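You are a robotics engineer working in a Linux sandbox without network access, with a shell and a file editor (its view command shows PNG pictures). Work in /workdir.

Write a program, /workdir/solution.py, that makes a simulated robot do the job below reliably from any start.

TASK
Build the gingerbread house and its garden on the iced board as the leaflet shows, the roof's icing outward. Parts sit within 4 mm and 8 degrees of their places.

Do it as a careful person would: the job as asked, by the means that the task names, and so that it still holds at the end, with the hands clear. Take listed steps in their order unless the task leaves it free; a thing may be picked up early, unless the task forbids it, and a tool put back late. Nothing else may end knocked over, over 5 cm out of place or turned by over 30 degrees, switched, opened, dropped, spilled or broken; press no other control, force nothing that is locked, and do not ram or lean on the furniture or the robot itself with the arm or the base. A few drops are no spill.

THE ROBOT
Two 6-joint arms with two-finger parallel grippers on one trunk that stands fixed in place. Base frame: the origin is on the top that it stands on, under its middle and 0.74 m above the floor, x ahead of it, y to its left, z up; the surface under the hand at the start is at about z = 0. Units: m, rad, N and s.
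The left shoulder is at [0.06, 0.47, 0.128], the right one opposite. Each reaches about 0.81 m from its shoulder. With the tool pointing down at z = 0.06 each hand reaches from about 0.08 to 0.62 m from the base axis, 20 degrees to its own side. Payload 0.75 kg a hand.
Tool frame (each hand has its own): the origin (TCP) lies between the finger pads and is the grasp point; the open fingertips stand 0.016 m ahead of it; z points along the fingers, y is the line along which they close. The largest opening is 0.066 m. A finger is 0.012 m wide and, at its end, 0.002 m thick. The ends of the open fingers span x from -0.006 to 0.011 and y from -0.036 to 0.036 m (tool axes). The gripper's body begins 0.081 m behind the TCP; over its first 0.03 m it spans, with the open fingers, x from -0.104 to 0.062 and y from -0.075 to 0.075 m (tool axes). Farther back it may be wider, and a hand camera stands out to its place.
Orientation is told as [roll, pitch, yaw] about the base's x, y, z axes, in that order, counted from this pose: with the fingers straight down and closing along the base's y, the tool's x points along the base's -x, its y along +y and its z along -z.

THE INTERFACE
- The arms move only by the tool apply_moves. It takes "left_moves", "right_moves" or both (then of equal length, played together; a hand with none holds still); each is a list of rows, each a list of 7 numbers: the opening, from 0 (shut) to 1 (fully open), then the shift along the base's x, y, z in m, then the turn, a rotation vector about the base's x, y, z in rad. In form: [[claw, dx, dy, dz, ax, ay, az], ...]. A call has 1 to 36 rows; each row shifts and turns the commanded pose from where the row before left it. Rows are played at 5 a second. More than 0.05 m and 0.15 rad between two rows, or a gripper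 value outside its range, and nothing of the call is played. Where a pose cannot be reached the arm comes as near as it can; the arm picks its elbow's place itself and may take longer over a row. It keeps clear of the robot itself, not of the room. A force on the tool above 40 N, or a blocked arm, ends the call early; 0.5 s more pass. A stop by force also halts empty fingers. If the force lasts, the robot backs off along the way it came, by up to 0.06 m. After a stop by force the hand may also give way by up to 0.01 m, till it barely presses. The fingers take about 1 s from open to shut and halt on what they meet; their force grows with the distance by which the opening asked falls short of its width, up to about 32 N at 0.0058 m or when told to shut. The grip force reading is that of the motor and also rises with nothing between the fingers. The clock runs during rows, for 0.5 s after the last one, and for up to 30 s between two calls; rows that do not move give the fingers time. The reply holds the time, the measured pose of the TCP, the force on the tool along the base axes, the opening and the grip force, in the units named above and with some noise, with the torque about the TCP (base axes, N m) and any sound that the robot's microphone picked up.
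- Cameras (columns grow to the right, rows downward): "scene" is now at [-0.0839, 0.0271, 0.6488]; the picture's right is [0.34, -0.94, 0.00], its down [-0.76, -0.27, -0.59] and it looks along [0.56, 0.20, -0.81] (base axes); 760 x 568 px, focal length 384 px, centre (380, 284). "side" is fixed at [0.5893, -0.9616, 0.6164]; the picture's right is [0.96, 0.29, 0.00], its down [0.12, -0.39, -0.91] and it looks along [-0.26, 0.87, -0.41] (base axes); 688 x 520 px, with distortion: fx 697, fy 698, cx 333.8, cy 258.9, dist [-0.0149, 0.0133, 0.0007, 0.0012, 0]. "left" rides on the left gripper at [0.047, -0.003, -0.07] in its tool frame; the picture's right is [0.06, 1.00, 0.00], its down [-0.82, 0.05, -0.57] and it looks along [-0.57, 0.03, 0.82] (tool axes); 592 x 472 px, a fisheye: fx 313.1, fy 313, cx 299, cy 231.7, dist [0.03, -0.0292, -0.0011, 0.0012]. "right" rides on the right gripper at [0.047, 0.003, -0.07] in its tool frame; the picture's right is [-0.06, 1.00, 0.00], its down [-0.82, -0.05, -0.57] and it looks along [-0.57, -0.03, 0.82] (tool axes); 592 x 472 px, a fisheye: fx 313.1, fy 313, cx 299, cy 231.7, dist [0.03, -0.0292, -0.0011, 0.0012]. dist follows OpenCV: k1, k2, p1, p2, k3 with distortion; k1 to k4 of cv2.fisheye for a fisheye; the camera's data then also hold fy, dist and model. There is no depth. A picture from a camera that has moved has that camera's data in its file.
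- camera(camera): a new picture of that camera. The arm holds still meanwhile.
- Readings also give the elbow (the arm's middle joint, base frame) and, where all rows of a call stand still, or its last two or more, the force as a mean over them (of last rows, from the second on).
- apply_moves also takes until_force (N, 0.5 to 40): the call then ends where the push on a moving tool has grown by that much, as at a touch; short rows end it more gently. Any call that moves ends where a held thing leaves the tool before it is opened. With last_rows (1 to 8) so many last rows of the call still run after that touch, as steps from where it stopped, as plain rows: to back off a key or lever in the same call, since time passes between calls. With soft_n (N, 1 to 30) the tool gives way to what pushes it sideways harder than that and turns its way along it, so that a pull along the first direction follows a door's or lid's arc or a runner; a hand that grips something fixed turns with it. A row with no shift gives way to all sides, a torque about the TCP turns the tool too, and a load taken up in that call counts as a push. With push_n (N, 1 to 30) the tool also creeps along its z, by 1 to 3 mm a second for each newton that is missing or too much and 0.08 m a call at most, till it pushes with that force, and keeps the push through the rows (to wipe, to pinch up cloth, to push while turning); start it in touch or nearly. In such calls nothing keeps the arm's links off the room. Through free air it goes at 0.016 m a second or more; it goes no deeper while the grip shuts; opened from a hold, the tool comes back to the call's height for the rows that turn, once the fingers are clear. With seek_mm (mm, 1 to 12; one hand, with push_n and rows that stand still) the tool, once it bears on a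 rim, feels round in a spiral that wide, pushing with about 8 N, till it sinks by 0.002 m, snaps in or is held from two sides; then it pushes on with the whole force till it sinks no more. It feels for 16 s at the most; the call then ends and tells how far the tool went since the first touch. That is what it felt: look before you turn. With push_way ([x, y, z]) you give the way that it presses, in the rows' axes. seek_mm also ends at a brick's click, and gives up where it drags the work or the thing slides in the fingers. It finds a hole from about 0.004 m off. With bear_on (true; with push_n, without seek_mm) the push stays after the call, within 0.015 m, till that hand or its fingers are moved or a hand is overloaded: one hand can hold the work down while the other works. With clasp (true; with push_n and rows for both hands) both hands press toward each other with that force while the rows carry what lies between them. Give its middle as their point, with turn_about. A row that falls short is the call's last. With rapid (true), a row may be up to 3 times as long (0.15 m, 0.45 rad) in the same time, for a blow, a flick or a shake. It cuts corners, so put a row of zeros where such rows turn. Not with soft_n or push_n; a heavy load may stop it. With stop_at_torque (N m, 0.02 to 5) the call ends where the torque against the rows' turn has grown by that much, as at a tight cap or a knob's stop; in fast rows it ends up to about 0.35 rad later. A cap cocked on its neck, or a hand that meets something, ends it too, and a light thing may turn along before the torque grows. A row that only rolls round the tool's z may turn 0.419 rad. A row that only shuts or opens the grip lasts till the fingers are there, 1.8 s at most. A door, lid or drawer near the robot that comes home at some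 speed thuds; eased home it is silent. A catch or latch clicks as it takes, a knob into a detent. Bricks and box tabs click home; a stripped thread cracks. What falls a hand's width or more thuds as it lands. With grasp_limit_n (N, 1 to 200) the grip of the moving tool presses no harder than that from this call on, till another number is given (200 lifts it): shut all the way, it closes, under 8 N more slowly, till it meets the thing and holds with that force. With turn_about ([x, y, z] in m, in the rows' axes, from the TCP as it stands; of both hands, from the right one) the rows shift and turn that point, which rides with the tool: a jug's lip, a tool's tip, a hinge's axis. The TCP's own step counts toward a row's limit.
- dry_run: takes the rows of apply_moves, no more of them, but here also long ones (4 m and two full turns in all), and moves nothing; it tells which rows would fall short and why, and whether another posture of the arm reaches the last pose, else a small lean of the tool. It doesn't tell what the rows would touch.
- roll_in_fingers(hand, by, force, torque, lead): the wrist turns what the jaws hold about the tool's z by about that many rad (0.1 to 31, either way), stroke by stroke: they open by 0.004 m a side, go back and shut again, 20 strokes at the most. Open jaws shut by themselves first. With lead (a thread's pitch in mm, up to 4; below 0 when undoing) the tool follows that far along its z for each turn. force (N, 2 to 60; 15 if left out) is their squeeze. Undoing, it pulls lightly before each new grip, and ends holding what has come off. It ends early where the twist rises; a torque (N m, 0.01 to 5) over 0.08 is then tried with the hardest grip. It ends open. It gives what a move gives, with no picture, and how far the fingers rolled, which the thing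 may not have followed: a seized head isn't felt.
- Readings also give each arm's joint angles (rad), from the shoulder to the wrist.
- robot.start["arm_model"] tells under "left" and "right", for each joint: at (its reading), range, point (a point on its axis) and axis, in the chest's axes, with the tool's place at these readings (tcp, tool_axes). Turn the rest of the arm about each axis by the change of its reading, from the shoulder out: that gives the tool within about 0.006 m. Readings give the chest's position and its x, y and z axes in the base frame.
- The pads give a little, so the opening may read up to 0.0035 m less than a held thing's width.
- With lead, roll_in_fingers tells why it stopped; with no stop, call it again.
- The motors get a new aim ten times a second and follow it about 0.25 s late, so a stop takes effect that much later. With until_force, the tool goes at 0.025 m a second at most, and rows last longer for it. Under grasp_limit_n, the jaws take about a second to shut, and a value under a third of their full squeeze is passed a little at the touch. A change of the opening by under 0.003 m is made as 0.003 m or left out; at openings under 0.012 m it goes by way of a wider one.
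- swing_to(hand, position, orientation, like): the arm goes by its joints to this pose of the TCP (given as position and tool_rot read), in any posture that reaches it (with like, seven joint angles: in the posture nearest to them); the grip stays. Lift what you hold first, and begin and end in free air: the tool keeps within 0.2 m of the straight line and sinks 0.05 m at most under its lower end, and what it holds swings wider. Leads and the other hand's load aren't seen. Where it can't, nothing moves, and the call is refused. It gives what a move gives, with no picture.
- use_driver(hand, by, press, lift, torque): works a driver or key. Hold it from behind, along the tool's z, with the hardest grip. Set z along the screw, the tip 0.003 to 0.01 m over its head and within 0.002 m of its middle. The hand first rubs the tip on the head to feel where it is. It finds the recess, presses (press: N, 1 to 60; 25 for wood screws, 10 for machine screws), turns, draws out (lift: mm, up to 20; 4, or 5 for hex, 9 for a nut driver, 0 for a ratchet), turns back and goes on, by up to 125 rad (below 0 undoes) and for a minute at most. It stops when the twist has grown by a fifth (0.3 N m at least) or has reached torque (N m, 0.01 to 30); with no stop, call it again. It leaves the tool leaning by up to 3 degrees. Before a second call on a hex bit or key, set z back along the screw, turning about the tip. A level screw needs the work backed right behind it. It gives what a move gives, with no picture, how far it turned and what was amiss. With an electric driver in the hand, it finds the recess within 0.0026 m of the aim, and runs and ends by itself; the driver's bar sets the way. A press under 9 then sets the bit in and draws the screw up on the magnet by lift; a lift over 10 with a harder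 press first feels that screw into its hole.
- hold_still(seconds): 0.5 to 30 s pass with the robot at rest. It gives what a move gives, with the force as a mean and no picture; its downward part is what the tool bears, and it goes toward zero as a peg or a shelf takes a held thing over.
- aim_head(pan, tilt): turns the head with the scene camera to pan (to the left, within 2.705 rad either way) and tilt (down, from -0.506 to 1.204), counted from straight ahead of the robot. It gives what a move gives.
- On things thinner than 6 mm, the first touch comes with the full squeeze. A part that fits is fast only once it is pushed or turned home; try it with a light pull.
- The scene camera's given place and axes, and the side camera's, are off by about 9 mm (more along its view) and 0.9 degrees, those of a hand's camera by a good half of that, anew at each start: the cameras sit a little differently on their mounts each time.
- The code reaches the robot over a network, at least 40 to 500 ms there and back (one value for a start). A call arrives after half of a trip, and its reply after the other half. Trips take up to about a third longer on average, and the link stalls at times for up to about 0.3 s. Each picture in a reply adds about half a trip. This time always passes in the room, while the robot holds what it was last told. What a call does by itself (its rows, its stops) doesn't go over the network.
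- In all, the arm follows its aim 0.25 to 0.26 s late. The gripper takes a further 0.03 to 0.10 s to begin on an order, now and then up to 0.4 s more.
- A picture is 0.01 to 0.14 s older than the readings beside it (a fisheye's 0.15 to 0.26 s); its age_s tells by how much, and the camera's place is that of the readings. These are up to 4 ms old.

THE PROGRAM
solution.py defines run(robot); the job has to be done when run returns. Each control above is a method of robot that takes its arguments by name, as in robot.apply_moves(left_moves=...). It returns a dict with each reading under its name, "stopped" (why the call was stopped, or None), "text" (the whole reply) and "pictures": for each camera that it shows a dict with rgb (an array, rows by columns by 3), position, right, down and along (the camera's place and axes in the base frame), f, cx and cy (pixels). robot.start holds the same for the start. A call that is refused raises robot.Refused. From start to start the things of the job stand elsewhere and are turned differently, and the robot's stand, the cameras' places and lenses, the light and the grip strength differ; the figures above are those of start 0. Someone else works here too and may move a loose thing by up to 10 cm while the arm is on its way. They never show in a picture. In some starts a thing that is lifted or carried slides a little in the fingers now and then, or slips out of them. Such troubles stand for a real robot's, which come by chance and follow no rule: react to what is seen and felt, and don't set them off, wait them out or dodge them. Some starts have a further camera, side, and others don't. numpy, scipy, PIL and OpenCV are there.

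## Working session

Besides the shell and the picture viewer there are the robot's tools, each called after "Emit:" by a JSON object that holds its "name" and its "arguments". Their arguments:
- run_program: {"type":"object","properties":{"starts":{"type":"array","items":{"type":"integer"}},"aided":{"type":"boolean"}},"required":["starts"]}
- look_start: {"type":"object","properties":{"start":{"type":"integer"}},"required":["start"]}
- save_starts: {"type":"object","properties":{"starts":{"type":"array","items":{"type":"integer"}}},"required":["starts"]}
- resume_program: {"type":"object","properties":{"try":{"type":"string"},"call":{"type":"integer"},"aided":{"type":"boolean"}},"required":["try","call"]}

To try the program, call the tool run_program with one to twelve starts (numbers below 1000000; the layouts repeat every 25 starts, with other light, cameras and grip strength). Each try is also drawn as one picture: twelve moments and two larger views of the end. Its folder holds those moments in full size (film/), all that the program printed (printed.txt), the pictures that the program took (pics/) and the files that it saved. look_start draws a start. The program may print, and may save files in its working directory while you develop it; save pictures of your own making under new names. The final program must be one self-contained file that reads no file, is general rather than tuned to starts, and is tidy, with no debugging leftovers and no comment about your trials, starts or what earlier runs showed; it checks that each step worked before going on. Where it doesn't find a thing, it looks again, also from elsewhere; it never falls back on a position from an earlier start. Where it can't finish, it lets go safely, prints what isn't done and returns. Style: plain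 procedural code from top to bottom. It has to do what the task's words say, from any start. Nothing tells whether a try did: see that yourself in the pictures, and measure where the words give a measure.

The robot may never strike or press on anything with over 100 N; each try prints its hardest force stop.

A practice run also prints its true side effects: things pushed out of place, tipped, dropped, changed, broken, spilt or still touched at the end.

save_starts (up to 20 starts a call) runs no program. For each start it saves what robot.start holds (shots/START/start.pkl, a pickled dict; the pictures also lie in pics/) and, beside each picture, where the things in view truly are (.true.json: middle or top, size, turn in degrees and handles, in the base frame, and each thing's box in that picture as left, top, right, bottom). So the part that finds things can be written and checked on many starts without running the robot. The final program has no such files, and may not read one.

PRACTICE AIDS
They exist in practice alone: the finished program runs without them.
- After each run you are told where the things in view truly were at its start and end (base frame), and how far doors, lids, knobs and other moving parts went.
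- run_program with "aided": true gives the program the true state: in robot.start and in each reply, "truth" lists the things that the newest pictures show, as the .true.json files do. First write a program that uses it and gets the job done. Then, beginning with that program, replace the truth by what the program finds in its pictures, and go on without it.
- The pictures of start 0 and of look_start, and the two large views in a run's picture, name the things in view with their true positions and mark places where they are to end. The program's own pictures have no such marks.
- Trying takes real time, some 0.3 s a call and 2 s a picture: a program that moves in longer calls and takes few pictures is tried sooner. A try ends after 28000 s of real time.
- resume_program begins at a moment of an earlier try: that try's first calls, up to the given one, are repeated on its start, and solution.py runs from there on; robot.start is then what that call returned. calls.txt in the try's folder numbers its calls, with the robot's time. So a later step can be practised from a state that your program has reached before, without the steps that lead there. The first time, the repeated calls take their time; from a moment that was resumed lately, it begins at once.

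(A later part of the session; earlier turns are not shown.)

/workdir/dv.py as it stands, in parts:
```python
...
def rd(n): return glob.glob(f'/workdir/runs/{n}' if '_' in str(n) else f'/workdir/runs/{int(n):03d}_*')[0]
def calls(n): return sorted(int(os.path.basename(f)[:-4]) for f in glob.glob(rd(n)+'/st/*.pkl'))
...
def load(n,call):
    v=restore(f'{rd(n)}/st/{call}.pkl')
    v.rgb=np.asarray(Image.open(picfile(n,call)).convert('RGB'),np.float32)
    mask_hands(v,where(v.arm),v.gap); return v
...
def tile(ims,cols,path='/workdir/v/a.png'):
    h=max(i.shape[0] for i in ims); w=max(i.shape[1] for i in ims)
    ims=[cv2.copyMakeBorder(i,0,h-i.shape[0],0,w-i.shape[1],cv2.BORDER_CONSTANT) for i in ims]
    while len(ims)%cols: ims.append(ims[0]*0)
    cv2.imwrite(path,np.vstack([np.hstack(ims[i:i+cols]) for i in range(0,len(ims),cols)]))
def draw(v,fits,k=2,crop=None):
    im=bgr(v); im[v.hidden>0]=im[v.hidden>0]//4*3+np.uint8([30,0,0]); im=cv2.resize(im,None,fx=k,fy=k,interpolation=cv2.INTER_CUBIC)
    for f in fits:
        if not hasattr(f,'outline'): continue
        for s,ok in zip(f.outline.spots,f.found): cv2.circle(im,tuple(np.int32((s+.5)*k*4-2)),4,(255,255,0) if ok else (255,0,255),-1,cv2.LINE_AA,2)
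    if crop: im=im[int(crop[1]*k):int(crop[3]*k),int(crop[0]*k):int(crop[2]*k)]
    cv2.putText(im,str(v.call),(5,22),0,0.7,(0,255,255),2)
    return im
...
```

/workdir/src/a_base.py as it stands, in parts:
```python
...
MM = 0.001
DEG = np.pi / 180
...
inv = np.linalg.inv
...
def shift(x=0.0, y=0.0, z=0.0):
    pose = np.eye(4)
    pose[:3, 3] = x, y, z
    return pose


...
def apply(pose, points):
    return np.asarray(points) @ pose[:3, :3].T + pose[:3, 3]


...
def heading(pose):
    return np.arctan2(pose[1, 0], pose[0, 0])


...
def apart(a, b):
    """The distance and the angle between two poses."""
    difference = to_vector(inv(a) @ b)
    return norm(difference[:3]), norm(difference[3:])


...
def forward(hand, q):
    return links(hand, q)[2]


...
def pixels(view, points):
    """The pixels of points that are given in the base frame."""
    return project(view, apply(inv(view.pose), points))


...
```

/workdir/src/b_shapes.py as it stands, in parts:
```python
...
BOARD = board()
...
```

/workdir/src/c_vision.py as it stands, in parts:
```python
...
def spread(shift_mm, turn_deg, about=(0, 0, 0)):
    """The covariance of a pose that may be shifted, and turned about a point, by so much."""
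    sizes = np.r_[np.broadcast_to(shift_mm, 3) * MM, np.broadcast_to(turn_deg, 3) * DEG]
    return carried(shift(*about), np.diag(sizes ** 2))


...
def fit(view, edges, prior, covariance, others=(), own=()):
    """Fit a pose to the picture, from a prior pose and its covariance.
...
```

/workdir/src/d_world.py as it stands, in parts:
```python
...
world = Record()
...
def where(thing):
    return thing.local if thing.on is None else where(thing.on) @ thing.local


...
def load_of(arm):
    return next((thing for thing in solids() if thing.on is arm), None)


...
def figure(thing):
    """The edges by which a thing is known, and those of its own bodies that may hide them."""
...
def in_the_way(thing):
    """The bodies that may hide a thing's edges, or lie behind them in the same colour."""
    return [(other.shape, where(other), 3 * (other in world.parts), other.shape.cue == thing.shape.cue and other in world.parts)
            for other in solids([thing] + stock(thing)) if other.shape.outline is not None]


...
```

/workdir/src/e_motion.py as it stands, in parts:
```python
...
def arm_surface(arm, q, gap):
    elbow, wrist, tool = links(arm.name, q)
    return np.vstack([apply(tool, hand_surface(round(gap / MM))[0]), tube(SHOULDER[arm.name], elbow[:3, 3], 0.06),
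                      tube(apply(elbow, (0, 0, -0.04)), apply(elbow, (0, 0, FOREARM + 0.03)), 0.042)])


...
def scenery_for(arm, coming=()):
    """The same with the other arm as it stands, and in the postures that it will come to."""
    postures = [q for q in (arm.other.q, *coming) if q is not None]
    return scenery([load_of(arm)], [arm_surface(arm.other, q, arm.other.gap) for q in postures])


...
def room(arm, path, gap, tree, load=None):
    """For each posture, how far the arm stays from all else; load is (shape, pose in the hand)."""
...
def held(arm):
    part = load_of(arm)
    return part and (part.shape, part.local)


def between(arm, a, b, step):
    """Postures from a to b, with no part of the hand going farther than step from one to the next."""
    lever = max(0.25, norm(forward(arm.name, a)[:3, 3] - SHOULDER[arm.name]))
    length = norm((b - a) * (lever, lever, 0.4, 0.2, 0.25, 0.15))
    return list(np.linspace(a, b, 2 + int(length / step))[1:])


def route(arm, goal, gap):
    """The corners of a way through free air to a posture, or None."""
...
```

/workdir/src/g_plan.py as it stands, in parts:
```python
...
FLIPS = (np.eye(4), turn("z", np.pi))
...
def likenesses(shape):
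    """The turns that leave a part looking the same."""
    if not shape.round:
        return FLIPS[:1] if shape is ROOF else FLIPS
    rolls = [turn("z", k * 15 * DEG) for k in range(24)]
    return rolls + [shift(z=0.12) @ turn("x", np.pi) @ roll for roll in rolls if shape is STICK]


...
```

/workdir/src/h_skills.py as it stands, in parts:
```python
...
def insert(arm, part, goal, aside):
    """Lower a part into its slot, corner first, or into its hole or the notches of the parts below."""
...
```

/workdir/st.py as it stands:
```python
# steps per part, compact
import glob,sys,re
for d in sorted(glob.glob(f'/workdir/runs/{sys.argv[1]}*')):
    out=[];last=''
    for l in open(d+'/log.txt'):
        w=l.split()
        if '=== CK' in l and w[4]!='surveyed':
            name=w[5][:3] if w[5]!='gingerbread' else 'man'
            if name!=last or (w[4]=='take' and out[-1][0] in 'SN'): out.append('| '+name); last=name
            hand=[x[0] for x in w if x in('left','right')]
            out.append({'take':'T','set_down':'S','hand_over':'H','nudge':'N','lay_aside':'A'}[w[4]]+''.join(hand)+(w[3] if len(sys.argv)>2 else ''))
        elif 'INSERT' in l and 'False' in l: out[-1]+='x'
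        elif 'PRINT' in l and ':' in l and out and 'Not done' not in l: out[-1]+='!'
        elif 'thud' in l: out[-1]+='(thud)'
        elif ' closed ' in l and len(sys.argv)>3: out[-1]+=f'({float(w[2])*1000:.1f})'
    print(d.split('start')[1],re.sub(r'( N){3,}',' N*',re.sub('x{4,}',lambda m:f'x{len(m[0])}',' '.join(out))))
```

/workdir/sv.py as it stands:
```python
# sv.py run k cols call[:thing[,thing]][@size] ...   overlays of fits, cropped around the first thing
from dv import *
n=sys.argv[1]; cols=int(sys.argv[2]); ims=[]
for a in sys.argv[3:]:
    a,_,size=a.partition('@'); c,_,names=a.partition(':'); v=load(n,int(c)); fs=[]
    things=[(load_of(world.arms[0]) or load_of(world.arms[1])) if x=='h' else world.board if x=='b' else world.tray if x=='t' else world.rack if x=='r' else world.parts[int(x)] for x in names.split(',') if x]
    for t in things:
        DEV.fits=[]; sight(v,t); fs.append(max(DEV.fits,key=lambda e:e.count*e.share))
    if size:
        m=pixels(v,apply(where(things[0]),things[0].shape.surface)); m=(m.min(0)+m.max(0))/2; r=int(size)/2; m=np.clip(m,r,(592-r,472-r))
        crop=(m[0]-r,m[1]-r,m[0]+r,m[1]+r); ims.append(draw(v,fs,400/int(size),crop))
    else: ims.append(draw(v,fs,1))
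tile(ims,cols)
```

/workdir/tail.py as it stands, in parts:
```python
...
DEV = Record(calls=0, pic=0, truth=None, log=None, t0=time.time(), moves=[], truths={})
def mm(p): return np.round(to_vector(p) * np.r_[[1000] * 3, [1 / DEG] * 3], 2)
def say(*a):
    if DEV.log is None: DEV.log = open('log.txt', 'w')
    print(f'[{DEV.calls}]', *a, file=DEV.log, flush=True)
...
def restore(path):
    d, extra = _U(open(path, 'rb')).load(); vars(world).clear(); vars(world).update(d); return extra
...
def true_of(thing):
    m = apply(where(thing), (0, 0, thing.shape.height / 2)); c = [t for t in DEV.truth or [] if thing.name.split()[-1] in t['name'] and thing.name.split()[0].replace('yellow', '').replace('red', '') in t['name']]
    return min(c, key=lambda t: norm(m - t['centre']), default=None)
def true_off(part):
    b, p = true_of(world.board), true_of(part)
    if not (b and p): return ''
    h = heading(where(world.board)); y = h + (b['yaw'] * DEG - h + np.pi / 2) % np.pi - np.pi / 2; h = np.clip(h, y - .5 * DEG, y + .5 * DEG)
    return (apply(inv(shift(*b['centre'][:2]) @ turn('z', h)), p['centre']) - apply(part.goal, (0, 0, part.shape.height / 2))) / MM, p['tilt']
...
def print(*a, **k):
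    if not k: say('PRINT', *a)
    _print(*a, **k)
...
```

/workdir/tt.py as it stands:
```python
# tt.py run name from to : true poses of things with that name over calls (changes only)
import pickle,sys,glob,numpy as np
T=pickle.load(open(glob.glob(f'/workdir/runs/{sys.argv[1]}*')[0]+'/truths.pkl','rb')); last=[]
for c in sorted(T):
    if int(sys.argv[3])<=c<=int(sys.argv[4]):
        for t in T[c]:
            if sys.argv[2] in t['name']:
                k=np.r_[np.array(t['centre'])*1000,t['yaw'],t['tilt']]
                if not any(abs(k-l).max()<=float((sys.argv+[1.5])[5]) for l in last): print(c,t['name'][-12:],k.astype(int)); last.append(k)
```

View /workdir/v/a.png

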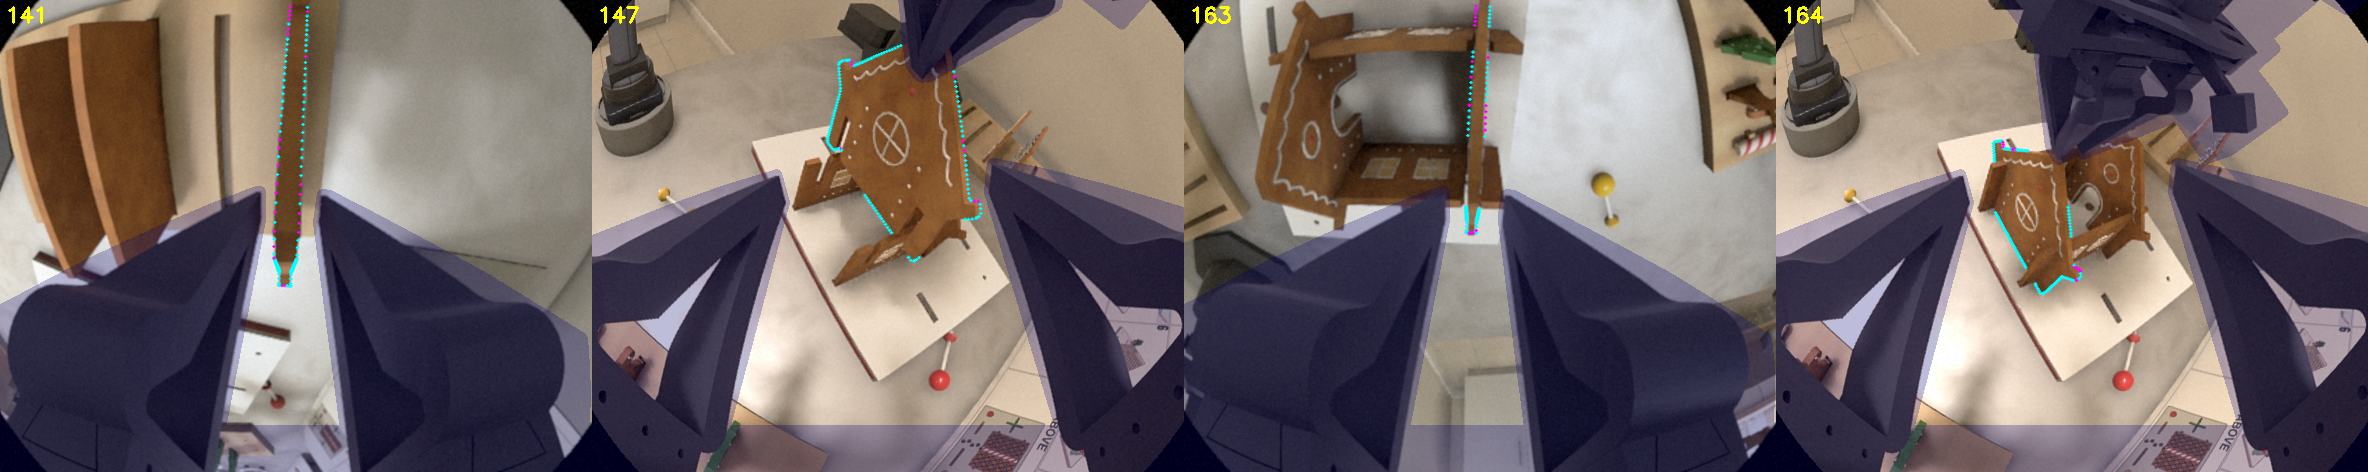

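```bash
cd /workdir; echo "def run(robot): pass" > solution.py
```

```text
(no output)
```

Emit:
{"name": "resume_program", "arguments": {"try": "016_start32", "call": 146}}

```text
start 32: the program ran to its end; ended at 333 s after 0 calls; force stops 0; side effects: gb gable1 broken; gb gable1 is still touched; picture: runs/017_start32/film.png
truly, at the start (base frame, m): iced house board middle [0.271, 0.187, 0.008], turned 169.0 degrees; gingerbread side wall middle [0.197, 0.448, 0.048], turned -83.0 degrees; gingerbread roof panel middle [0.277, 0.457, 0.05], turned -83.0 degrees; gingerbread door gable middle [0.356, 0.466, 0.07], turned -83.0 degrees; lower tree half middle [0.305, -0.097, 0.042], turned -70.0 degrees; pointed tree half middle [0.348, -0.082, 0.051], turned -70.0 degrees; gingerbread side wall middle [0.237, 0.452, 0.048], turned -83.0 degrees; gingerbread roof panel middle [0.316, 0.461, 0.05], turned -83.0 degrees; gingerbread window gable middle [0.396, 0.47, 0.07], turned -83.0 degrees; lower tree half middle [0.334, -0.176, 0.042], turned -70.0 degrees; pointed tree half middle [0.376, -0.161, 0.051], turned -70.0 degrees; gingerbread man middle [0.262, -0.111, 0.047], turned -70.0 degrees; gingerbread fence middle [0.289, -0.186, 0.034], turned -70.0 degrees; lollipop middle [0.425, 0.126, 0.009], turned -166.0 degrees; lollipop middle [0.147, 0.005, 0.009], turned 120.0 degrees; striped candy stick middle [0.23, -0.169, 0.03], turned -70.0 degrees
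truly, at the end (base frame, m): iced house board middle [0.271, 0.187, 0.008], turned 169.0 degrees; gingerbread side wall middle [0.308, 0.147, 0.048], turned -101.0 degrees; gingerbread roof panel middle [0.277, 0.457, 0.05], turned -83.0 degrees; gingerbread door gable middle [0.273, 0.197, 0.078], turned 170.0 degrees; lower tree half middle [0.305, -0.097, 0.042], turned -70.0 degrees; pointed tree half middle [0.348, -0.082, 0.051], turned -70.0 degrees; gingerbread side wall middle [0.223, 0.162, 0.048], turned -100.0 degrees; gingerbread roof panel middle [0.316, 0.461, 0.05], turned -83.0 degrees; gingerbread window gable middle [0.263, 0.112, 0.169], turned 170.0 degrees; lower tree half middle [0.334, -0.176, 0.042], turned -70.0 degrees; pointed tree half middle [0.376, -0.161, 0.051], turned -70.0 degrees; gingerbread man middle [0.262, -0.111, 0.047], turned -70.0 degrees; gingerbread fence middle [0.289, -0.186, 0.034], turned -70.0 degrees; lollipop middle [0.425, 0.126, 0.009], turned -166.0 degrees; lollipop middle [0.147, 0.005, 0.009], turned 120.0 degrees; striped candy stick middle [0.23, -0.169, 0.03], turned -70.0 degrees
```

Emit:
{"name": "resume_program", "arguments": {"try": "016_start32", "call": 143}}

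```text
start 32: the program ran to its end; ended at 322 s after 0 calls; force stops 0; side effects: gb gable1 is still touched; picture: runs/018_start32/film.png
truly, at the start (base frame, m): iced house board middle [0.271, 0.187, 0.008], turned 169.0 degrees; gingerbread side wall middle [0.197, 0.448, 0.048], turned -83.0 degrees; gingerbread roof panel middle [0.277, 0.457, 0.05], turned -83.0 degrees; gingerbread door gable middle [0.356, 0.466, 0.07], turned -83.0 degrees; lower tree half middle [0.305, -0.097, 0.042], turned -70.0 degrees; pointed tree half middle [0.348, -0.082, 0.051], turned -70.0 degrees; gingerbread side wall middle [0.237, 0.452, 0.048], turned -83.0 degrees; gingerbread roof panel middle [0.316, 0.461, 0.05], turned -83.0 degrees; gingerbread window gable middle [0.396, 0.47, 0.07], turned -83.0 degrees; lower tree half middle [0.334, -0.176, 0.042], turned -70.0 degrees; pointed tree half middle [0.376, -0.161, 0.051], turned -70.0 degrees; gingerbread man middle [0.262, -0.111, 0.047], turned -70.0 degrees; gingerbread fence middle [0.289, -0.186, 0.034], turned -70.0 degrees; lollipop middle [0.425, 0.126, 0.009], turned -166.0 degrees; lollipop middle [0.147, 0.005, 0.009], turned 120.0 degrees; striped candy stick middle [0.23, -0.169, 0.03], turned -70.0 degrees
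truly, at the end (base frame, m): iced house board middle [0.271, 0.187, 0.008], turned 169.0 degrees; gingerbread side wall middle [0.308, 0.147, 0.048], turned -101.0 degrees; gingerbread roof panel middle [0.277, 0.457, 0.05], turned -83.0 degrees; gingerbread door gable middle [0.273, 0.197, 0.078], turned 170.0 degrees; lower tree half middle [0.305, -0.097, 0.042], turned -70.0 degrees; pointed tree half middle [0.348, -0.082, 0.051], turned -70.0 degrees; gingerbread side wall middle [0.223, 0.162, 0.048], turned -100.0 degrees; gingerbread roof panel middle [0.316, 0.461, 0.05], turned -83.0 degrees; gingerbread window gable middle [0.396, 0.471, 0.168], turned -84.0 degrees; lower tree half middle [0.334, -0.176, 0.042], turned -70.0 degrees; pointed tree half middle [0.376, -0.161, 0.051], turned -70.0 degrees; gingerbread man middle [0.262, -0.111, 0.047], turned -70.0 degrees; gingerbread fence middle [0.289, -0.186, 0.034], turned -70.0 degrees; lollipop middle [0.425, 0.126, 0.009], turned -166.0 degrees; lollipop middle [0.147, 0.005, 0.009], turned 120.0 degrees; striped candy stick middle [0.23, -0.169, 0.03], turned -70.0 degrees
```

```bash
cd /workdir; python3 - <<'E'
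import pickle
m=pickle.load(open('/workdir/runs/016_start32/moves.pkl','rb'))
for x in m:
    if 141<=x[0]<=146: print(x[:4],x[-1],x[-2])
E
```

```text
(142, 'left', 2, 318.5) 0.0037 [2.2, -0.9, 7.2]
(143, 'left', 12, 321.6) 0.0034 [-0.6, -0.6, -6.8]
(144, 'left', 29, 328.2) 0.0034 [0.5, 0.0, 2.4]
(145, 'left', 5, 329.7) 0.0034 [2.1, -2.7, 4.6]
(146, 'right', 8, 332.8) 0.0659 [10.6, 10.4, -1.0]
```

```bash
cd /workdir; cat > /tmp/t.py <<'E'
import sys; sys.path.insert(0,'/workdir')
from dv import *
restore(rd('016_start32')+'/ck/143.pkl'); arm=world.arms[0]; part=load_of(arm)
m=pickle.load(open(rd('016_start32')+'/moves.pkl','rb')); r=[x for x in m if x[0]==145][0]
goal=r[5]+arm.offsets
c=route(arm,goal,arm.opening); path=[]
for a,b in zip([arm.q]+c,c): path+=between(arm,a,b,0.03); path.append(b)
tree=scenery_for(arm); rm=room(arm,path,arm.opening,tree,held(arm))
for q,x in zip(path,rm):
    p=forward('left',q)@part.local; pts=apply(p,part.shape.surface)
    say(np.round(q,2).tolist(),mm(p@shift(z=.0615))[:3].round(),round(x/MM,1),round(tree.query(pts)[0].min()/MM,1))
say(len(c),len(path),len(part.shape.surface))
E
python3 /tmp/t.py | tail -22 | ./cl
```

```text
[0] [-0.47 -0.07 1.05 -0.04 1.67 1.65] [422 278 369] 30.0 135.9
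[0] [-0.53 -0.07 1.07 -0.04 1.64 1.66] [414 255 368] 30.0 116.7
[0] [-0.58 -0.08 1.09 -0.05 1.61 1.66] [405 233 367] 30.0 98.3
[0] [-0.64 -0.08 1.11 -0.05 1.58 1.67] [395 211 366] 30.0 80.3
[0] [-0.64 -0.08 1.11 -0.05 1.58 1.67] [395 211 366] 30.0 80.3
[0] [-0.64 -0.1 1.18 -0.05 1.62 1.71] [379 223 345] 30.0 71.9
[0] [-0.64 -0.12 1.24 -0.05 1.67 1.76] [362 236 325] 30.0 66.9
[0] [-0.63 -0.14 1.3 -0.05 1.72 1.81] [344 249 307] 30.0 68.7
[0] [-0.63 -0.16 1.36 -0.05 1.77 1.85] [326 263 290] 30.0 87.6
[0] [-0.63 -0.18 1.42 -0.06 1.81 1.9] [306 278 276] 30.0 86.6
[0] [-0.63 -0.2 1.49 -0.06 1.86 1.95] [286 293 262] 30.0 94.8
[0] [-0.63 -0.2 1.49 -0.06 1.86 1.95] [286 293 262] 30.0 94.8
[0] [-0.69 -0.15 1.47 -0.05 1.83 1.98] [290 271 253] 30.0 76.7
[0] [-0.74 -0.11 1.46 -0.04 1.8 2.02] [292 249 243] 30.0 57.1
[0] [-0.8 -0.06 1.44 -0.03 1.77 2.06] [292 227 233] 30.0 37.4
[0] [-0.85 -0.02 1.43 -0.02 1.74 2.09] [290 204 221] 21.2 21.1
[0] [-0.91 0.03 1.41 -0.01 1.71 2.13] [286 181 209] 12.8 11.8
[0] [-0.96 0.07 1.39 -0.0 1.68 2.16] [280 158 197] 19.2 16.5
[0] [-1.02 0.12 1.38 0.0 1.65 2.2] [271 135 183] 10.0 8.0
[0] [-1.08 0.17 1.36 0.01 1.62 2.24] [261 113 169] 4.6 0.7
[0] [-1.08 0.17 1.36 0.01 1.62 2.24] [261 113 169] 4.6 0.7
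[0] 5 43 2346
```

```bash
cd /workdir; cat > /tmp/t.py <<'E'
import sys; sys.path.insert(0,'/workdir')
from dv import *
# for each move end with a load: distance of load / hand to the other arm, from readings
for s in (27,30,32,34,35,36,26,28,31,33,42,43):
    n=f'016_start{s}'; m=pickle.load(open(rd(n)+'/moves.pkl','rb')); cks=sorted(int(os.path.basename(f)[:-4]) for f in glob.glob(rd(n)+'/ck/*.pkl'))
    tags={int(l.split()[3]):l.split()[4] for l in open(rd(n)+'/log.txt') if '=== CK' in l}; out=[]
    for c in cks:
        if tags[c] not in('set_down','hand_over'): continue
        restore(f'{rd(n)}/ck/{c}.pkl'); arm=[a for a in world.arms if load_of(a)][0]; part=load_of(arm)
        other=cKDTree(arm_surface(arm.other,arm.other.q,arm.other.gap)); best=1
        for x in m:
            if x[0]<=c: continue
            if x[1]!=arm.name: break
            best=min(best,other.query(apply(forward(arm.name,x[5]+arm.offsets)@part.local,part.shape.surface))[0].min())
        if best<.012: out.append(f'{c}:{part.name[:6]}:{best/MM:.0f}')
    say(s,*out)
E
python3 /tmp/t.py; python3 st.py 016_start36 1 | grep -o "| low.*| yel"; ./lg 016_start36 247 292 110 | grep -E "sight|\*|INSERT"; python3 tt.py 016_start36 "lower" 247 292 .9
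```

```text
[0] 27
[0] 30
[0] 32 143:window:1
[0] 34
[0] 35
[0] 36
[0] 26
[0] 28 105:side w:1
[0] 31
[0] 33 79:side w:1
[0] 42
[0] 43
| low Tl237 Sl247x | low Tl278 Sl290xx! | poi Tl339 H350 H366 H379 H392 Sl406 | poi Tl427 H438 H454 H469 H483 H498 H511 Sl525xx | man Tl572 Sl581x | fen Tl615 Sl627x5 | yel
[251] sight 251r board ok 206/0.96s2 [-0.7 -0.2 -0.2 0 0 0.2]
[251] sight 251r lower tree half ok 60/0.91s1 [1.6 0.1 -1.5 0.1 0.1 0 ]
[254] sight 254l board ok 153/0.90s12 [0.1 1.9 0.7 0 -0.1 0.1]
[254] sight 254l lower tree half ok 26/0.68s8 [-0.4 -0.3 0.3 0.1 -0.1 0.2]
[256] sight 256r board ok 182/0.94s1 [0.1 0 0.1 0.1 0 0 ]
[256] sight 256r lower tree half ok 53/0.88s3 [0.4 0.1 0.1 0 -0.1 0 ]
[260] glide l* err [-0.8 2.2 3.2 0.7 0.4 -0.3] F [-1.0, -1.4, 16.6]
[261] glide l* err [-3.4 2.5 3.4 0.7 0.5 0.1] F [0.9, -4.1, 15.6]
[262] glide l* err [-3.2 4.1 8.3 0.9 1.1 -0.6] F [-4.2, 8.6, 22.5]
[263] sight 263r board ok 174/0.95s1 [0 -0.2 0.1 0 0 0 ]
[263] sight 263r lower tree half ok 54/0.86s6 [1.4 -0.5 -0.2 -0.2 -1.8 -0.1]
[263] INSERT lower tree half False [-1.9 3.4 8 0.7 -0.7 -0.8]
[265] sight 265r board ok 196/0.95s1 [0 -0.1 0.1 0 0 0 ]
[265] sight 265r lower tree half ok 54/0.84s1 [0.1 0 -0.2 0 -0.1 0 ]
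[267] sight 267l board ok 131/0.81s5 129/0.80s6 129/0.80s6 129/0.80s6 [-0.5 0.9 0 0.1 0 0 ]
[267] sight 267l lower tree half ok 26/0.67s7 [-0.5 -0.1 0.2 -0.2 -0.1 0.1]
[269] sight 269r board ok 186/0.94s0 [0 0 0 0 0 0]
[269] sight 269r lower tree half ok 55/0.90s5 [0.5 -0.1 0.3 0 -0.1 0 ]
[271] glide l* err [0.2 0.6 -0.3 0.1 0.1 0 ] F [-1.2, -2.2, 5.5]
[272] glide l* err [0.2 0 -0.1 0 0.1 0.1] F [1.8, -3.8, 1.5]
[273] glide l* err [0.6 0.4 0.7 0.1 0.2 -0.3] F [-4.6, 10.0, 6.5]
[274] sight 274r board ok 170/0.93s0 [0.1 0 0 0 0 0 ]
[274] sight 274r lower tree half ok 33/0.85s1 [0.5 0 -0.5 0 0.1 0 ]
[274] INSERT lower tree half True [1.2 0.4 0.2 0.1 0.4 -0.3]
[277] sight 277l board ok 174/0.89s2 [0.2 0.6 0.5 0.1 -0.1 0 ]
[277] sight 277l lower tree half ok 46/0.71s2 [0.6 0.5 0.1 -0.2 0 1.1]
[278] sight 278r board ok 177/0.94s0 [0 0 0 0 0 0]
[278] sight 278r lower tree half ok 66/0.93s7 [0.6 0.1 0.2 0 -0.3 -0.3]
[282] sight 282l tray ok 232/0.89s0 [-0.3 -0.1 -0.1 0 0 0.1]
[282] sight 282l lower tree half ok 60/0.97s1 [-0.1 0 0.3 -0.1 0 0 ]
[288] sight 288l tray ok 135/0.76s1 [-0.1 -0.1 0 0 0 0.1]
[288] sight 288l lower tree half ok 50/0.91s1 [-0.1 0 0 -0.1 0 0 ]
247 er tree half [240 -45 137 -83   1]
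247 er tree half [ 246 -130   42  -84    0]
248 er tree half [157 184  96   1   4]
249 er tree half [190 218  64   6   0]
250 er tree half [190 219  63   6   0]
252 er tree half [190 215  56   6   7]
253 er tree half [191 218  57   6   7]
255 er tree half [189 217  48   5   7]
257 er tree half [189 217  49   5   7]
258 er tree half [190 217  50   5   7]
259 er tree half [190 215  50   6   7]
260 er tree half [190 215  46   5   6]
262 er tree half [194 214  45   5   1]
264 er tree half [195 214  59   5   1]
265 er tree half [195 214  60   5   1]
266 er tree half [191 217  56   5   7]
268 er tree half [189 218  50   6   7]
270 er tree half [190 217  49   5   7]
271 er tree half [190 216  43   6   7]
272 er tree half [187 217  42   6   7]
273 er tree half [190 216  37   5   0]
275 er tree half [190 217  37   5   0]
289 er tree half [ 245 -130   42  -84    1]
290 er tree half [ 244 -130  130  -84    1]
291 er tree half [ 434  212  130 -162   10]
292 er tree half [ 405  236   66 -174    1]
```

```bash
cd /workdir; cat > ti.py <<'E'
# insert statistics: est. error before descent, true error before descent
from dv import *
import re
pre=sys.argv[1]; rows=[]
for d in sorted(glob.glob(f'/workdir/runs/{pre}*')):
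    T=pickle.load(open(d+'/truths.pkl','rb')); L=open(d+'/log.txt').read().split('\n'); errs=[]; first=None; k=0
    for l in L:
        if '=== CK' in l: name=' '.join(l.split()[5:7]); k=0; first=None; star=[]
        m=re.match(r'\[(\d+)\]\s+glide (.)(\*?) err \[(.*?)\] F (.*)',l)
        if m:
            e=np.array(m[4].split(),float)
            if not m[3]: last=e; first=None
            elif first is None: first=(int(m[1]),last,e,eval(m[5])[2],m[2])
        if 'INSERT' in l and 'red' not in l:
            rows.append((d.split('start')[1],name[:9],k,'True' in l,first)); k+=1
import collections
c=collections.Counter((r[1],r[3]) for r in rows if r[2]==0); say({k[0]:f'{c[k[0],True]}/{c[k[0],True]+c[k[0],False]}' for k in c})
for r in rows:
    if not r[3] and r[2]<int(sys.argv[2]): say(r[0],r[1],r[2],r[4][0],r[4][4],r[4][1][:3],r[4][2][:3],r[4][3])
E
python3 ti.py 016 2 | ./cl 200 | cut -c5- | paste - -
```

```text
{'side wall': '17/32' 'door gabl': '10/10' 'window ga': '10/10' 'lower tre': '19/24' 'pointed t': '11/14' 'gingerbre': '7/16' 'fence rig': '3/8' 'yellow lo': '9/12' 'fence lef': '4/6'}	26 side wall 0 63 l [-0.7 0.2 -0.8] [-2.9 0.5 2.4] 4.7
26 side wall 0 102 l [0.4 0.5 0.4] [-2.9 1.1 2.4] 7.0	26 fence rig 0 619 r [0.1 -0.4 -1.9] [-0.4 -0.2 2.5] 3.2
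26 fence rig 1 633 r [-0.7 -0.1 -1.4] [0.1 -2 2.6] 5.0	26 yellow lo 0 701 l [-0.1 0.1 -0.2] [2 0.2 4 ] 4.2
26 yellow lo 1 715 l [-1.4 0.1 -0.7] [2.4 -0.1 4.9] 10.7	26 yellow lo 0 782 l [-0.3 0.9 -0.2] [1.6 1.9 5.6] 9.3
26 yellow lo 1 795 l [1 0.3 1.4] [2.9 1.1 5.6] 10.7	26 yellow lo 0 876 l [-0.5 0.2 0.5] [3.4 1.1 4.6] 12.3
26 yellow lo 1 887 l [0.1 -0.3 0.2] [1.7 1.6 5.3] 10.8	27 lower tre 0 261 l [-1.5 0.1 -0.4] [-0.2 2.1 2.2] 9.3
27 fence rig 0 486 r [-1 0.2 -0.2] [-1.2 -0.2 1.9] 6.7	27 fence rig 1 501 r [0.5 1.4 0.6] [0 0.8 1.1] 5.4
27 fence rig 0 566 r [0 0.7 0.3] [0.4 -0.8 1.4] 5.0	27 fence rig 1 579 r [0.3 -0.1 0.1] [0.6 0.3 1.9] 3.7
27 fence rig 0 648 r [0 -0.1 -0.1] [0.4 -0.1 1.9] 3.4	28 side wall 0 65 l [0.6 0.2 0.4] [0 -0.9 3.5] 5.0
28 side wall 1 79 l [-1.1 -0.6 0 ] [0.6 -1.8 2.8] 7.3	28 gingerbre 0 612 l [-0.6 -0.8 -0.3] [0.1 0.8 0.7] 4.0
30 side wall 0 94 l [0.7 0 -0.6] [0.2 0.3 3 ] 8.2	30 side wall 1 107 l [-0.6 0.2 1.5] [0.1 0.5 2.9] 9.2
30 lower tre 0 387 r [0.2 -1.1 -1.2] [0.3 0.3 5.5] 1.4	30 gingerbre 0 595 l [-0.7 0.2 -0.6] [0.6 0.5 1 ] 10.8
30 gingerbre 1 609 l [0.9 -0.8 -0.7] [0.9 2.2 1.4] 5.4	30 gingerbre 0 678 l [0.1 -0.4 -0.4] [0.6 0.6 1.7] 4.9
30 gingerbre 1 692 l [-0.4 -0.3 -0.7] [0.5 0.2 0.6] 9.0	30 gingerbre 0 759 l [0.4 -0.7 0.1] [1.4 -1.2 0.4] 6.6
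30 gingerbre 1 773 l [0 0 0.2] [-0.1 0.2 0.3] 5.6	30 gingerbre 0 841 l [0.6 0.6 -0.1] [0 0.7 0.8] 4.6
31 side wall 0 67 l [-1.1 -0.2 -1 ] [-0.1 0.8 0.5] 5.7	31 side wall 1 81 l [-0.8 0.6 0.1] [0 1 0.5] 7.3
31 side wall 0 148 l [1.2 0.2 -0.1] [-0.8 0.4 -0.6] 2.7	31 side wall 1 161 l [0.3 -0.3 -0.4] [-0.4 0.5 0.4] 4.2
31 side wall 0 239 l [1.9 0.6 -0.5] [-1.1 -0.4 0.2] 7.6	31 side wall 1 253 l [-0.7 -0.3 0.7] [0.3 0.1 0.8] 9.1
31 side wall 0 317 l [0 0.1 0 ] [0.2 -0.1 0.8] 10.2	31 side wall 1 329 l [-0.3 0.1 0.2] [0.3 -1.2 0.2] 5.8
31 side wall 0 404 l [-0.3 -0.8 0.7] [-1.6 1.3 0.2] 4.0	31 side wall 1 419 l [-0.1 -0.3 -0.1] [-0.3 -1 1.4] 8.7
31 side wall 0 488 l [0.2 0.2 -0.2] [-1.4 -0.6 1.7] 9.1	31 side wall 1 503 l [-0.3 1.3 -1.4] [-0.8 -0.5 2.1] 9.4
31 side wall 0 560 l [-0.2 0.1 0.3] [-1.1 -1.6 1.7] 7.9	31 side wall 1 573 l [-0.5 -0.3 -0.2] [-0.6 0.2 1.9] 8.3
31 pointed t 0 757 l [-0.3 -0.4 -1 ] [0 -0.5 1.5] 4.4	31 pointed t 1 775 l [-0.1 0.1 0 ] [-0.4 -0.6 0.5] 3.4
32 side wall 0 64 l [1 0.2 -0.5] [-1.6 -0.8 3.4] 5.8	34 fence rig 0 722 r [0.2 -0.9 0.5] [0.2 -0.8 2.4] 3.5
34 fence rig 1 735 r [0.3 0.1 0.4] [0.3 0.5 2.2] 7.0	35 side wall 0 73 l [0.3 0.5 0.3] [0.2 -0.8 1 ] 3.0
35 side wall 1 88 l [0.2 -0.4 1.1] [0 -0.6 -1.5] 3.6	35 side wall 0 163 l [0.3 0 0.7] [0.3 -0.5 2.1] 3.7
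35 side wall 1 177 l [1.8 0.3 -0.6] [1.6 0.2 5.7] 13.5	35 lower tre 0 404 l [0.4 0 -0.3] [0 0.4 1.3] 4.2
35 lower tre 1 418 l [0.2 -0.1 -1 ] [-0.8 0.5 1.7] 4.0	35 pointed t 0 635 r [0.1 -0.1 0 ] [1.2 0 1.3] 4.1
35 pointed t 1 647 r [0.1 0.3 -0.1] [-0.8 0.2 -0.2] 3.2	36 lower tre 0 260 l [0.1 1.9 1.4] [-0.8 2.2 3.2] 16.6
36 lower tre 0 303 l [0.7 -1.3 0.6] [-0.1 -0.8 2.9] 3.6	36 lower tre 1 317 l [-1.3 0.7 -0.9] [0.5 -1.1 3.1] 5.5
36 pointed t 0 535 l [0.4 0.3 0.2] [1.3 -0.8 0.8] 5.4	36 pointed t 1 551 l [-0.4 0.4 0.9] [0.3 -0.6 0.6] 4.3
36 gingerbre 0 593 l [-2.1 -1.8 0.5] [1 -2.2 2.6] 11.6	36 fence lef 0 638 l [0.1 0.3 0.1] [-0.2 -0.2 0.6] 5.3
36 fence lef 1 652 l [1.3 -1.2 -0.9] [1.3 0 1.2] 6.1	42 side wall 0 77 l [-0.5 0 -0.2] [-0.3 -0.6 2.5] 6.1
43 gingerbre 0 577 l [-0.1 -0.1 0.3] [0.4 0.6 -0.4] 4.1	43 gingerbre 1 591 l [1 0.8 -0.1] [-0.3 0.9 0.1] 4.2
43 gingerbre 0 655 l [1.1 1 -0.4] [0 -0.5 2.7] 3.6	43 gingerbre 1 669 l [0.1 0.7 0.8] [-0.4 -1.2 1 ] 11.5
43 gingerbre 0 738 l [0.5 0.3 0.1] [-0.5 0.4 1.4] 3.8	43 fence lef 0 777 l [0.4 0.4 0.3] [-0.8 -0.7 2.8] 6.6
43 fence lef 1 792 l [-0.2 0 -0.9] [-1.5 1.3 2 ] 5.6	
```

```bash
cd /workdir; cat > tj.py <<'E'
# tj.py run from to : true pose of the held part relative to goal (part's goal frame) at each call, with the log
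from dv import *
import re
n=sys.argv[1]; a,b=map(int,sys.argv[2:4]); T=pickle.load(open(rd(n)+'/truths.pkl','rb')); cs=calls(n)
L={}
for l in open(rd(n)+'/log.txt'):
    m=re.match(r'\[(\d+)\] +(glide|sight|INSERT)(.*)',l)
    if m and 'board' not in l: L[int(m[1])]=L.get(int(m[1]),'')+' '+m[2][0]+re.sub(r'( \d+/\S+)( \d+/\S+)+',r'\1',m[3])
for c in range(a,b+1):
    restore(f'{rd(n)}/st/{max(x for x in cs if x<=c)}.pkl'); part=load_of(world.arms[0]) or load_of(world.arms[1]); DEV.truth=T.get(c)
    if not part: continue
    t=true_off(part); R=min((part.goal@l for l in likenesses(part.shape)[:2]),key=lambda g:apart(where(world.board)@g,where(part))[1])[:3,:3]
    p=true_of(part); yaw=(p['yaw']-heading(where(world.board)@part.goal)/DEG+90)%180-90 if p else 0
    say(c,'T',t and R.T@t[0],t and t[1],round(yaw,1),L.get(c,''))
E
python3 tj.py 016_start31 57 85 | ./cl 170 | cut -c5-
```

```text
58 T [0.6 1.6 31 ] 0 1.3 s 58r side wall ok 117/0.94s7 [-4.8 -1.4 -0.7 -0.1 -0.2 0.3]
59 T [1.6 3.6 21 ] 2 0.3 g l err [-1.7 1.2 -0.8 0.1 0.1 0 ] F [-4.5 7.3 -2.5]
60 T [4.6 1.5 22 ] 2 0.3 g l err [1.1 -0.3 0.4 0.1 -0.1 0 ] F [-6.2 7.6 -3.1]
61 T [4.6 1.5 22 ] 2 0.2 s 61l side wall NO 37/0.36s-1
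62 T [3.6 0.5 17 ] 2 0.2 g l err [1.2 1.8 1.6 0.2 -0.1 -0.1] F [0.3 -0.9 3.9]
63 T [3.7 0.5 17 ] 2 0.1 s 63r side wall ok 101/0.85s12 [0.7 0.1 -0.7 -0.1 0 0.1]
64 T [2.7 1.5 16 ] 2 1.1 g l err [0.3 -0.2 -0.1 -0.2 -0.3 0.4] F [1.5 -1.3 4.0]
65 T [1.7 1.5 14 ] 2 0.1 g l err [-0.9 0 -1.5 -0.1 0.2 -0.2] F [-5.5 6.8 -2.2]
66 T [1.7 1.5 15 ] 2 0.1 g l err [-1.1 -0.2 -1 -0.2 0.3 -0.2] F [2.2 -1.1 -4.9]
67 T [2.7 2.5 10 ] 2 1.1 g l* err [-0.1 0.8 0.5 0.1 -0.1 0.2] F [2.2 -1.3 5.7]
68 T [5.7 2.4 10 ] 2 1.1 g l* err [0.2 0 1.1 0.2 -0.1 0.3] F [-5.7 6.9 0.5]
69 T [5.7 2.4 8 ] 1 0.1 g l* err [2.5 1.3 5.2 0.8 -0.6 0 ] F [5.1 -6.0 8.0]
70 T [5.7 2.4 8 ] 1 0.1 s 70r side wall ok 56/0.90s1 [-0.5 -0.1 -0.5 -0.1 0.3 0.1] I side wall False [1.9 1.1 4.7 0.7 -0.2 0 ]
71 T [5.7 3.4 26 ] 1 1.1 g l err [0.6 0.7 -0.7 0 0.1 0.2] F [0.3 0.1 -7.5]
72 T [5.7 3.4 26 ] 1 1.1 s 72r side wall ok 90/0.72s15 [-0.9 -0.3 0.8 -0.1 0.2 -0.1]
73 T [3.7 1.4 23 ] 2 0.1 g l err [0.1 -0.3 1.7 0.3 -0.3 0 ] F [-5.2 6.9 -2.4]
74 T [3.7 2.4 22 ] 2 0.1 g l err [0.1 -0.2 0.3 0.1 0 -0.1] F [-5.3 6.8 -3.0]
75 T [3.7 2.5 22 ] 2 0.1 s 75l side wall NO 28/0.27s-1
76 T [2.7 -0.5 16 ] 2 0.1 g l err [0.2 0.8 0 0.2 0 -0.1] F [1.6 -0.7 4.3]
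77 T [2.6 -0.5 16 ] 2 0.1 s 77r side wall ok 97/0.82s3 [0.4 -0.2 -0.2 0 0 0.1]
78 T [4.7 1.5 16 ] 2 0.1 g l err [0.9 -0.9 0.3 -0.3 -0.1 -0.1] F [-6.2 6.4 -3.0]
79 T [2.7 2.5 16 ] 2 0.1 g l err [-0.7 0.7 0.1 0 0.1 -0.2] F [5.3 -6.9 -0.4]
80 T [2.7 2.5 16 ] 2 0.1 g l err [-0.8 0.6 0.1 0 0.2 0.1] F [6.6 -6.5 -1.0]
81 T [3.7 3.5 10 ] 2 1.1 g l* err [0 1 0.5 0.1 -0.1 0.3] F [2.3 -1.4 7.3]
82 T [6.7 3.4 10 ] 1 1.1 g l* err [0.8 1.3 0.9 0 -0.3 0.5] F [-6.0 7.7 1.5]
83 T [6.7 3.4 8 ] 1 1.1 g l* err [2.7 1.6 5.2 0.5 -0.5 0.4] F [4.8 -6.8 6.6]
84 T [6.7 3.4 8 ] 1 1.1 s 84r side wall ok 55/0.90s1 [-0.1 -0.3 -0.1 0 0.5 0.1] I side wall False [2.6 1.4 5.1 0.5 0 0.4]
85 T [5.7 3.4 25 ] 1 1.1 g l err [-0.5 -0.2 -1.2 0 0.2 -0.1] F [0.6 -1.0 -6.4]
```

```bash
cd /workdir; python3 sv.py 016_start31 3 58:h,b 61:h,b 63:h,b | ./cl; ./lg 016_start31 0 57 130 | grep -E "offsets|sight (4|5)|take"
```

```text
[0] sight 58r side wall ok 117/0.94s4 [-5.3 -1 -1.2 0.1 -0.2 0.3]
[0] sight 58r board ok 395/0.87s7 [-1.5 0 -0.2 0 0.1 0 ]
[0] sight 61l side wall NO 43/0.40s-1
[0] sight 61l board ok 228/1.00s34 228/1.00s35 228/1.00s35 228/1.00s35 [3.1 -1 0.2 0 -0.1 0.1]
[0] sight 63r side wall ok 101/0.85s12 [0.7 0.1 -0.7 -0.1 0 0.1]
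[0] sight 63r board ok 392/0.87s38 393/0.87s40 393/0.87s40 393/0.87s40 [-2.8 0.6 0 0 0 0 ]
[41] sight 41r board ok 103/0.76s7 103/0.76s9 103/0.76s9 103/0.76s11 [0.6 2 -2.5 0.2 -0.1 0 ]
[41] sight 41r rack NO 9/0.82s-1 9/0.82s-1 9/0.82s-1 9/0.82s-1
[41] sight 41r tray ok 742/0.86s1 [-0.2 0 -0.3 0 0 0 ]
[43] sight 43r board ok 571/0.96s4 [-0.1 0.9 0.4 0 0 0.1]
[43] sight 43r rack ok 652/0.86s0 [0.1 0.1 0 0 0 0 ]
[43] sight 43r tray ok 75/0.96s3 [0.1 0.3 -0.3 0 0 0 ]
[44] sight 41r board ok 103/0.76s6 102/0.76s8 102/0.76s8 102/0.76s9 [0.2 1.9 -2.2 0.2 -0.1 0 ]
[44] sight 41r rack NO 9/0.82s-1 9/0.82s-1 9/0.82s-1 9/0.82s-1
[44] sight 41r tray ok 739/0.86s2 [-0.3 0.1 -0.4 0 0 0 ]
[44] sight 43r board ok 571/0.96s2 [0.7 0.8 0.3 0 -0.1 0.1]
[44] sight 43r rack ok 649/0.85s0 [0 0 -0.1 0 0 0 ]
[44] sight 43r tray ok 75/0.96s2 [0.1 0.2 -0.2 0 0 0 ]
[44] sight 41r yellow lollipop NO 0/0.00s-1 0/0.00s-1 0/0.00s-1 0/0.00s-1
[45] left offsets [-2 0.3 -0.2 3.4 -1.3 -3.7] sd [0.1 0.1 0.1 0.1 0.1 0.1]
[45] right offsets [-1.3 -0.5 0.4 2.5 0.8 -0.3] sd [0.1 0.1 0.1 0.1 0.1 0.1]
[45] === CK 45 take side wall left grip [0.3 0 68.7 0 180 0 ] cost 0.3 t 181
[48] sight 48l rack ok 280/0.86s5 [0 -1.5 -0.3 -0.2 -0.1 0.1]
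[48] sight 48l side wall ok 99/0.85s0 [-0.2 0 0.1 0.2 0 0 ]
[52] sight 52l rack ok 181/0.82s3 [-0.1 -0.7 -0.5 -0.2 0 0 ]
[52] sight 52l side wall ok 83/0.81s0 [0.1 -0.1 0 0 0 0 ]
```

View /workdir/v/a.png

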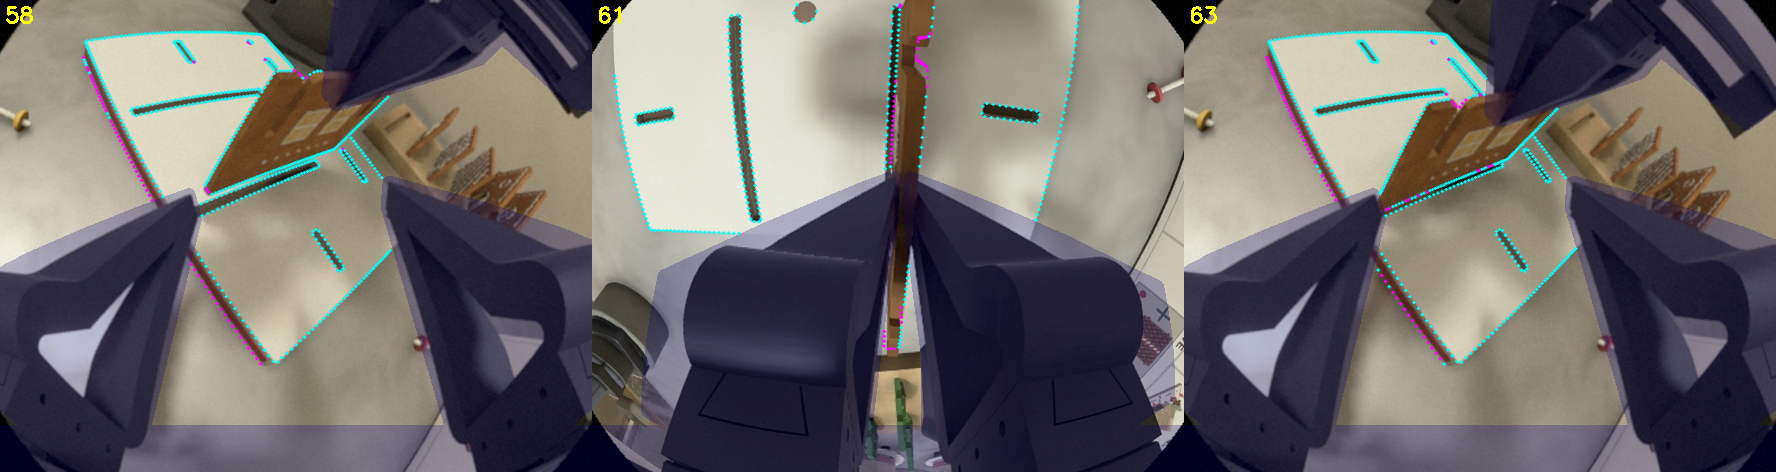

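```bash
cd /workdir; cat > /tmp/t.py <<'E'
import sys; sys.path.insert(0,'/workdir')
from dv import *
n='016_start31'; T=pickle.load(open(rd(n)+'/truths.pkl','rb')); ims=[]
for c in (58,63,70,72,77):
    v=load(n,c); p=load_of(world.arms[0]); DEV.truth=T[c]; b=world.board
    rb=fit(v,BOARD.edges,where(b),spread(3,1),in_the_way(b)); e,own=figure(p)
    goal=min((p.goal@l for l in FLIPS),key=lambda g:apart(where(b)@g,where(p))[1]); mid=shift(z=.04)
    r=fit(v,e,where(p),spread(4,1.5,(0,0,.04)),[],own)
    say(c,'true',goal[:3,:3].T@true_off(p)[0],'prior',mm(inv(goal@mid)@inv(where(b))@where(p)@mid)[:3],'free',mm(inv(goal@mid)@inv(rb.pose)@r.pose@mid),r.count,round(r.share,2),'sw',round(r.swell,2),round(rb.swell,2),'sd',np.sqrt(np.diag(inv(r.information)))[:3]/MM,'eye',mm(inv(where(p))@v.pose)[:3].round(), 'board',mm(inv(where(b))@rb.pose))
    if c in(63,70): m=pixels(v,apply(where(p),(0,0,.03))); ims.append(draw(v,[r,rb],3,(m[0]-140,max(0,m[1]-110),m[0]+140,m[1]+100)))
tile(ims,2)
E
python3 /tmp/t.py | ./cl 220
```

```text
[0] 58 true [0.6 1.6 31 ] prior [1.4 0.4 29.5] free [-4.2 -1.6 28.3 0 -0.2 0.2] 117 0.94 sw -0.08 -0.24 sd [0.8 0.4 0.5] eye [146 57 135] board [-0.8 0.1 -0.2 0.1 0.1 0.2]
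[0] 63 true [3.7 0.5 17 ] prior [0.6 1.6 14.6] free [-1.2 -2.1 12.1 0.3 1.7 -0.3] 106 0.89 sw -0.04 -0.19 sd [0.9 0.5 0.9] eye [144 59 154] board [-3 0.8 -0.1 0.1 -0.1 0 ]
[0] 70 true [5.7 2.4 8 ] prior [2.1 0.8 5.2] free [0.1 -0.3 3.2 0.8 -0.1 -0.3] 101 0.9 sw -0.05 -0.21 sd [1 0.4 0.9] eye [146 58 156] board [-0.1 0.2 0 0.1 -0.1 0 ]
[0] 72 true [5.7 3.4 26 ] prior [2.4 1.3 22.3] free [0.3 0.4 22.3 0.7 0 0.1] 93 0.74 sw -0.03 -0.21 sd [0.8 0.4 0.6] eye [145 56 140] board [0 0 0.1 0 0 0 ]
[0] 77 true [2.6 -0.5 16 ] prior [-0.4 0.7 12.9] free [-1.3 -2.4 12.4 0.3 1.8 -0.1] 97 0.82 sw -0.02 -0.19 sd [0.9 0.4 0.8] eye [145 59 154] board [-2.7 1.1 -0.1 0 0 0 ]
```

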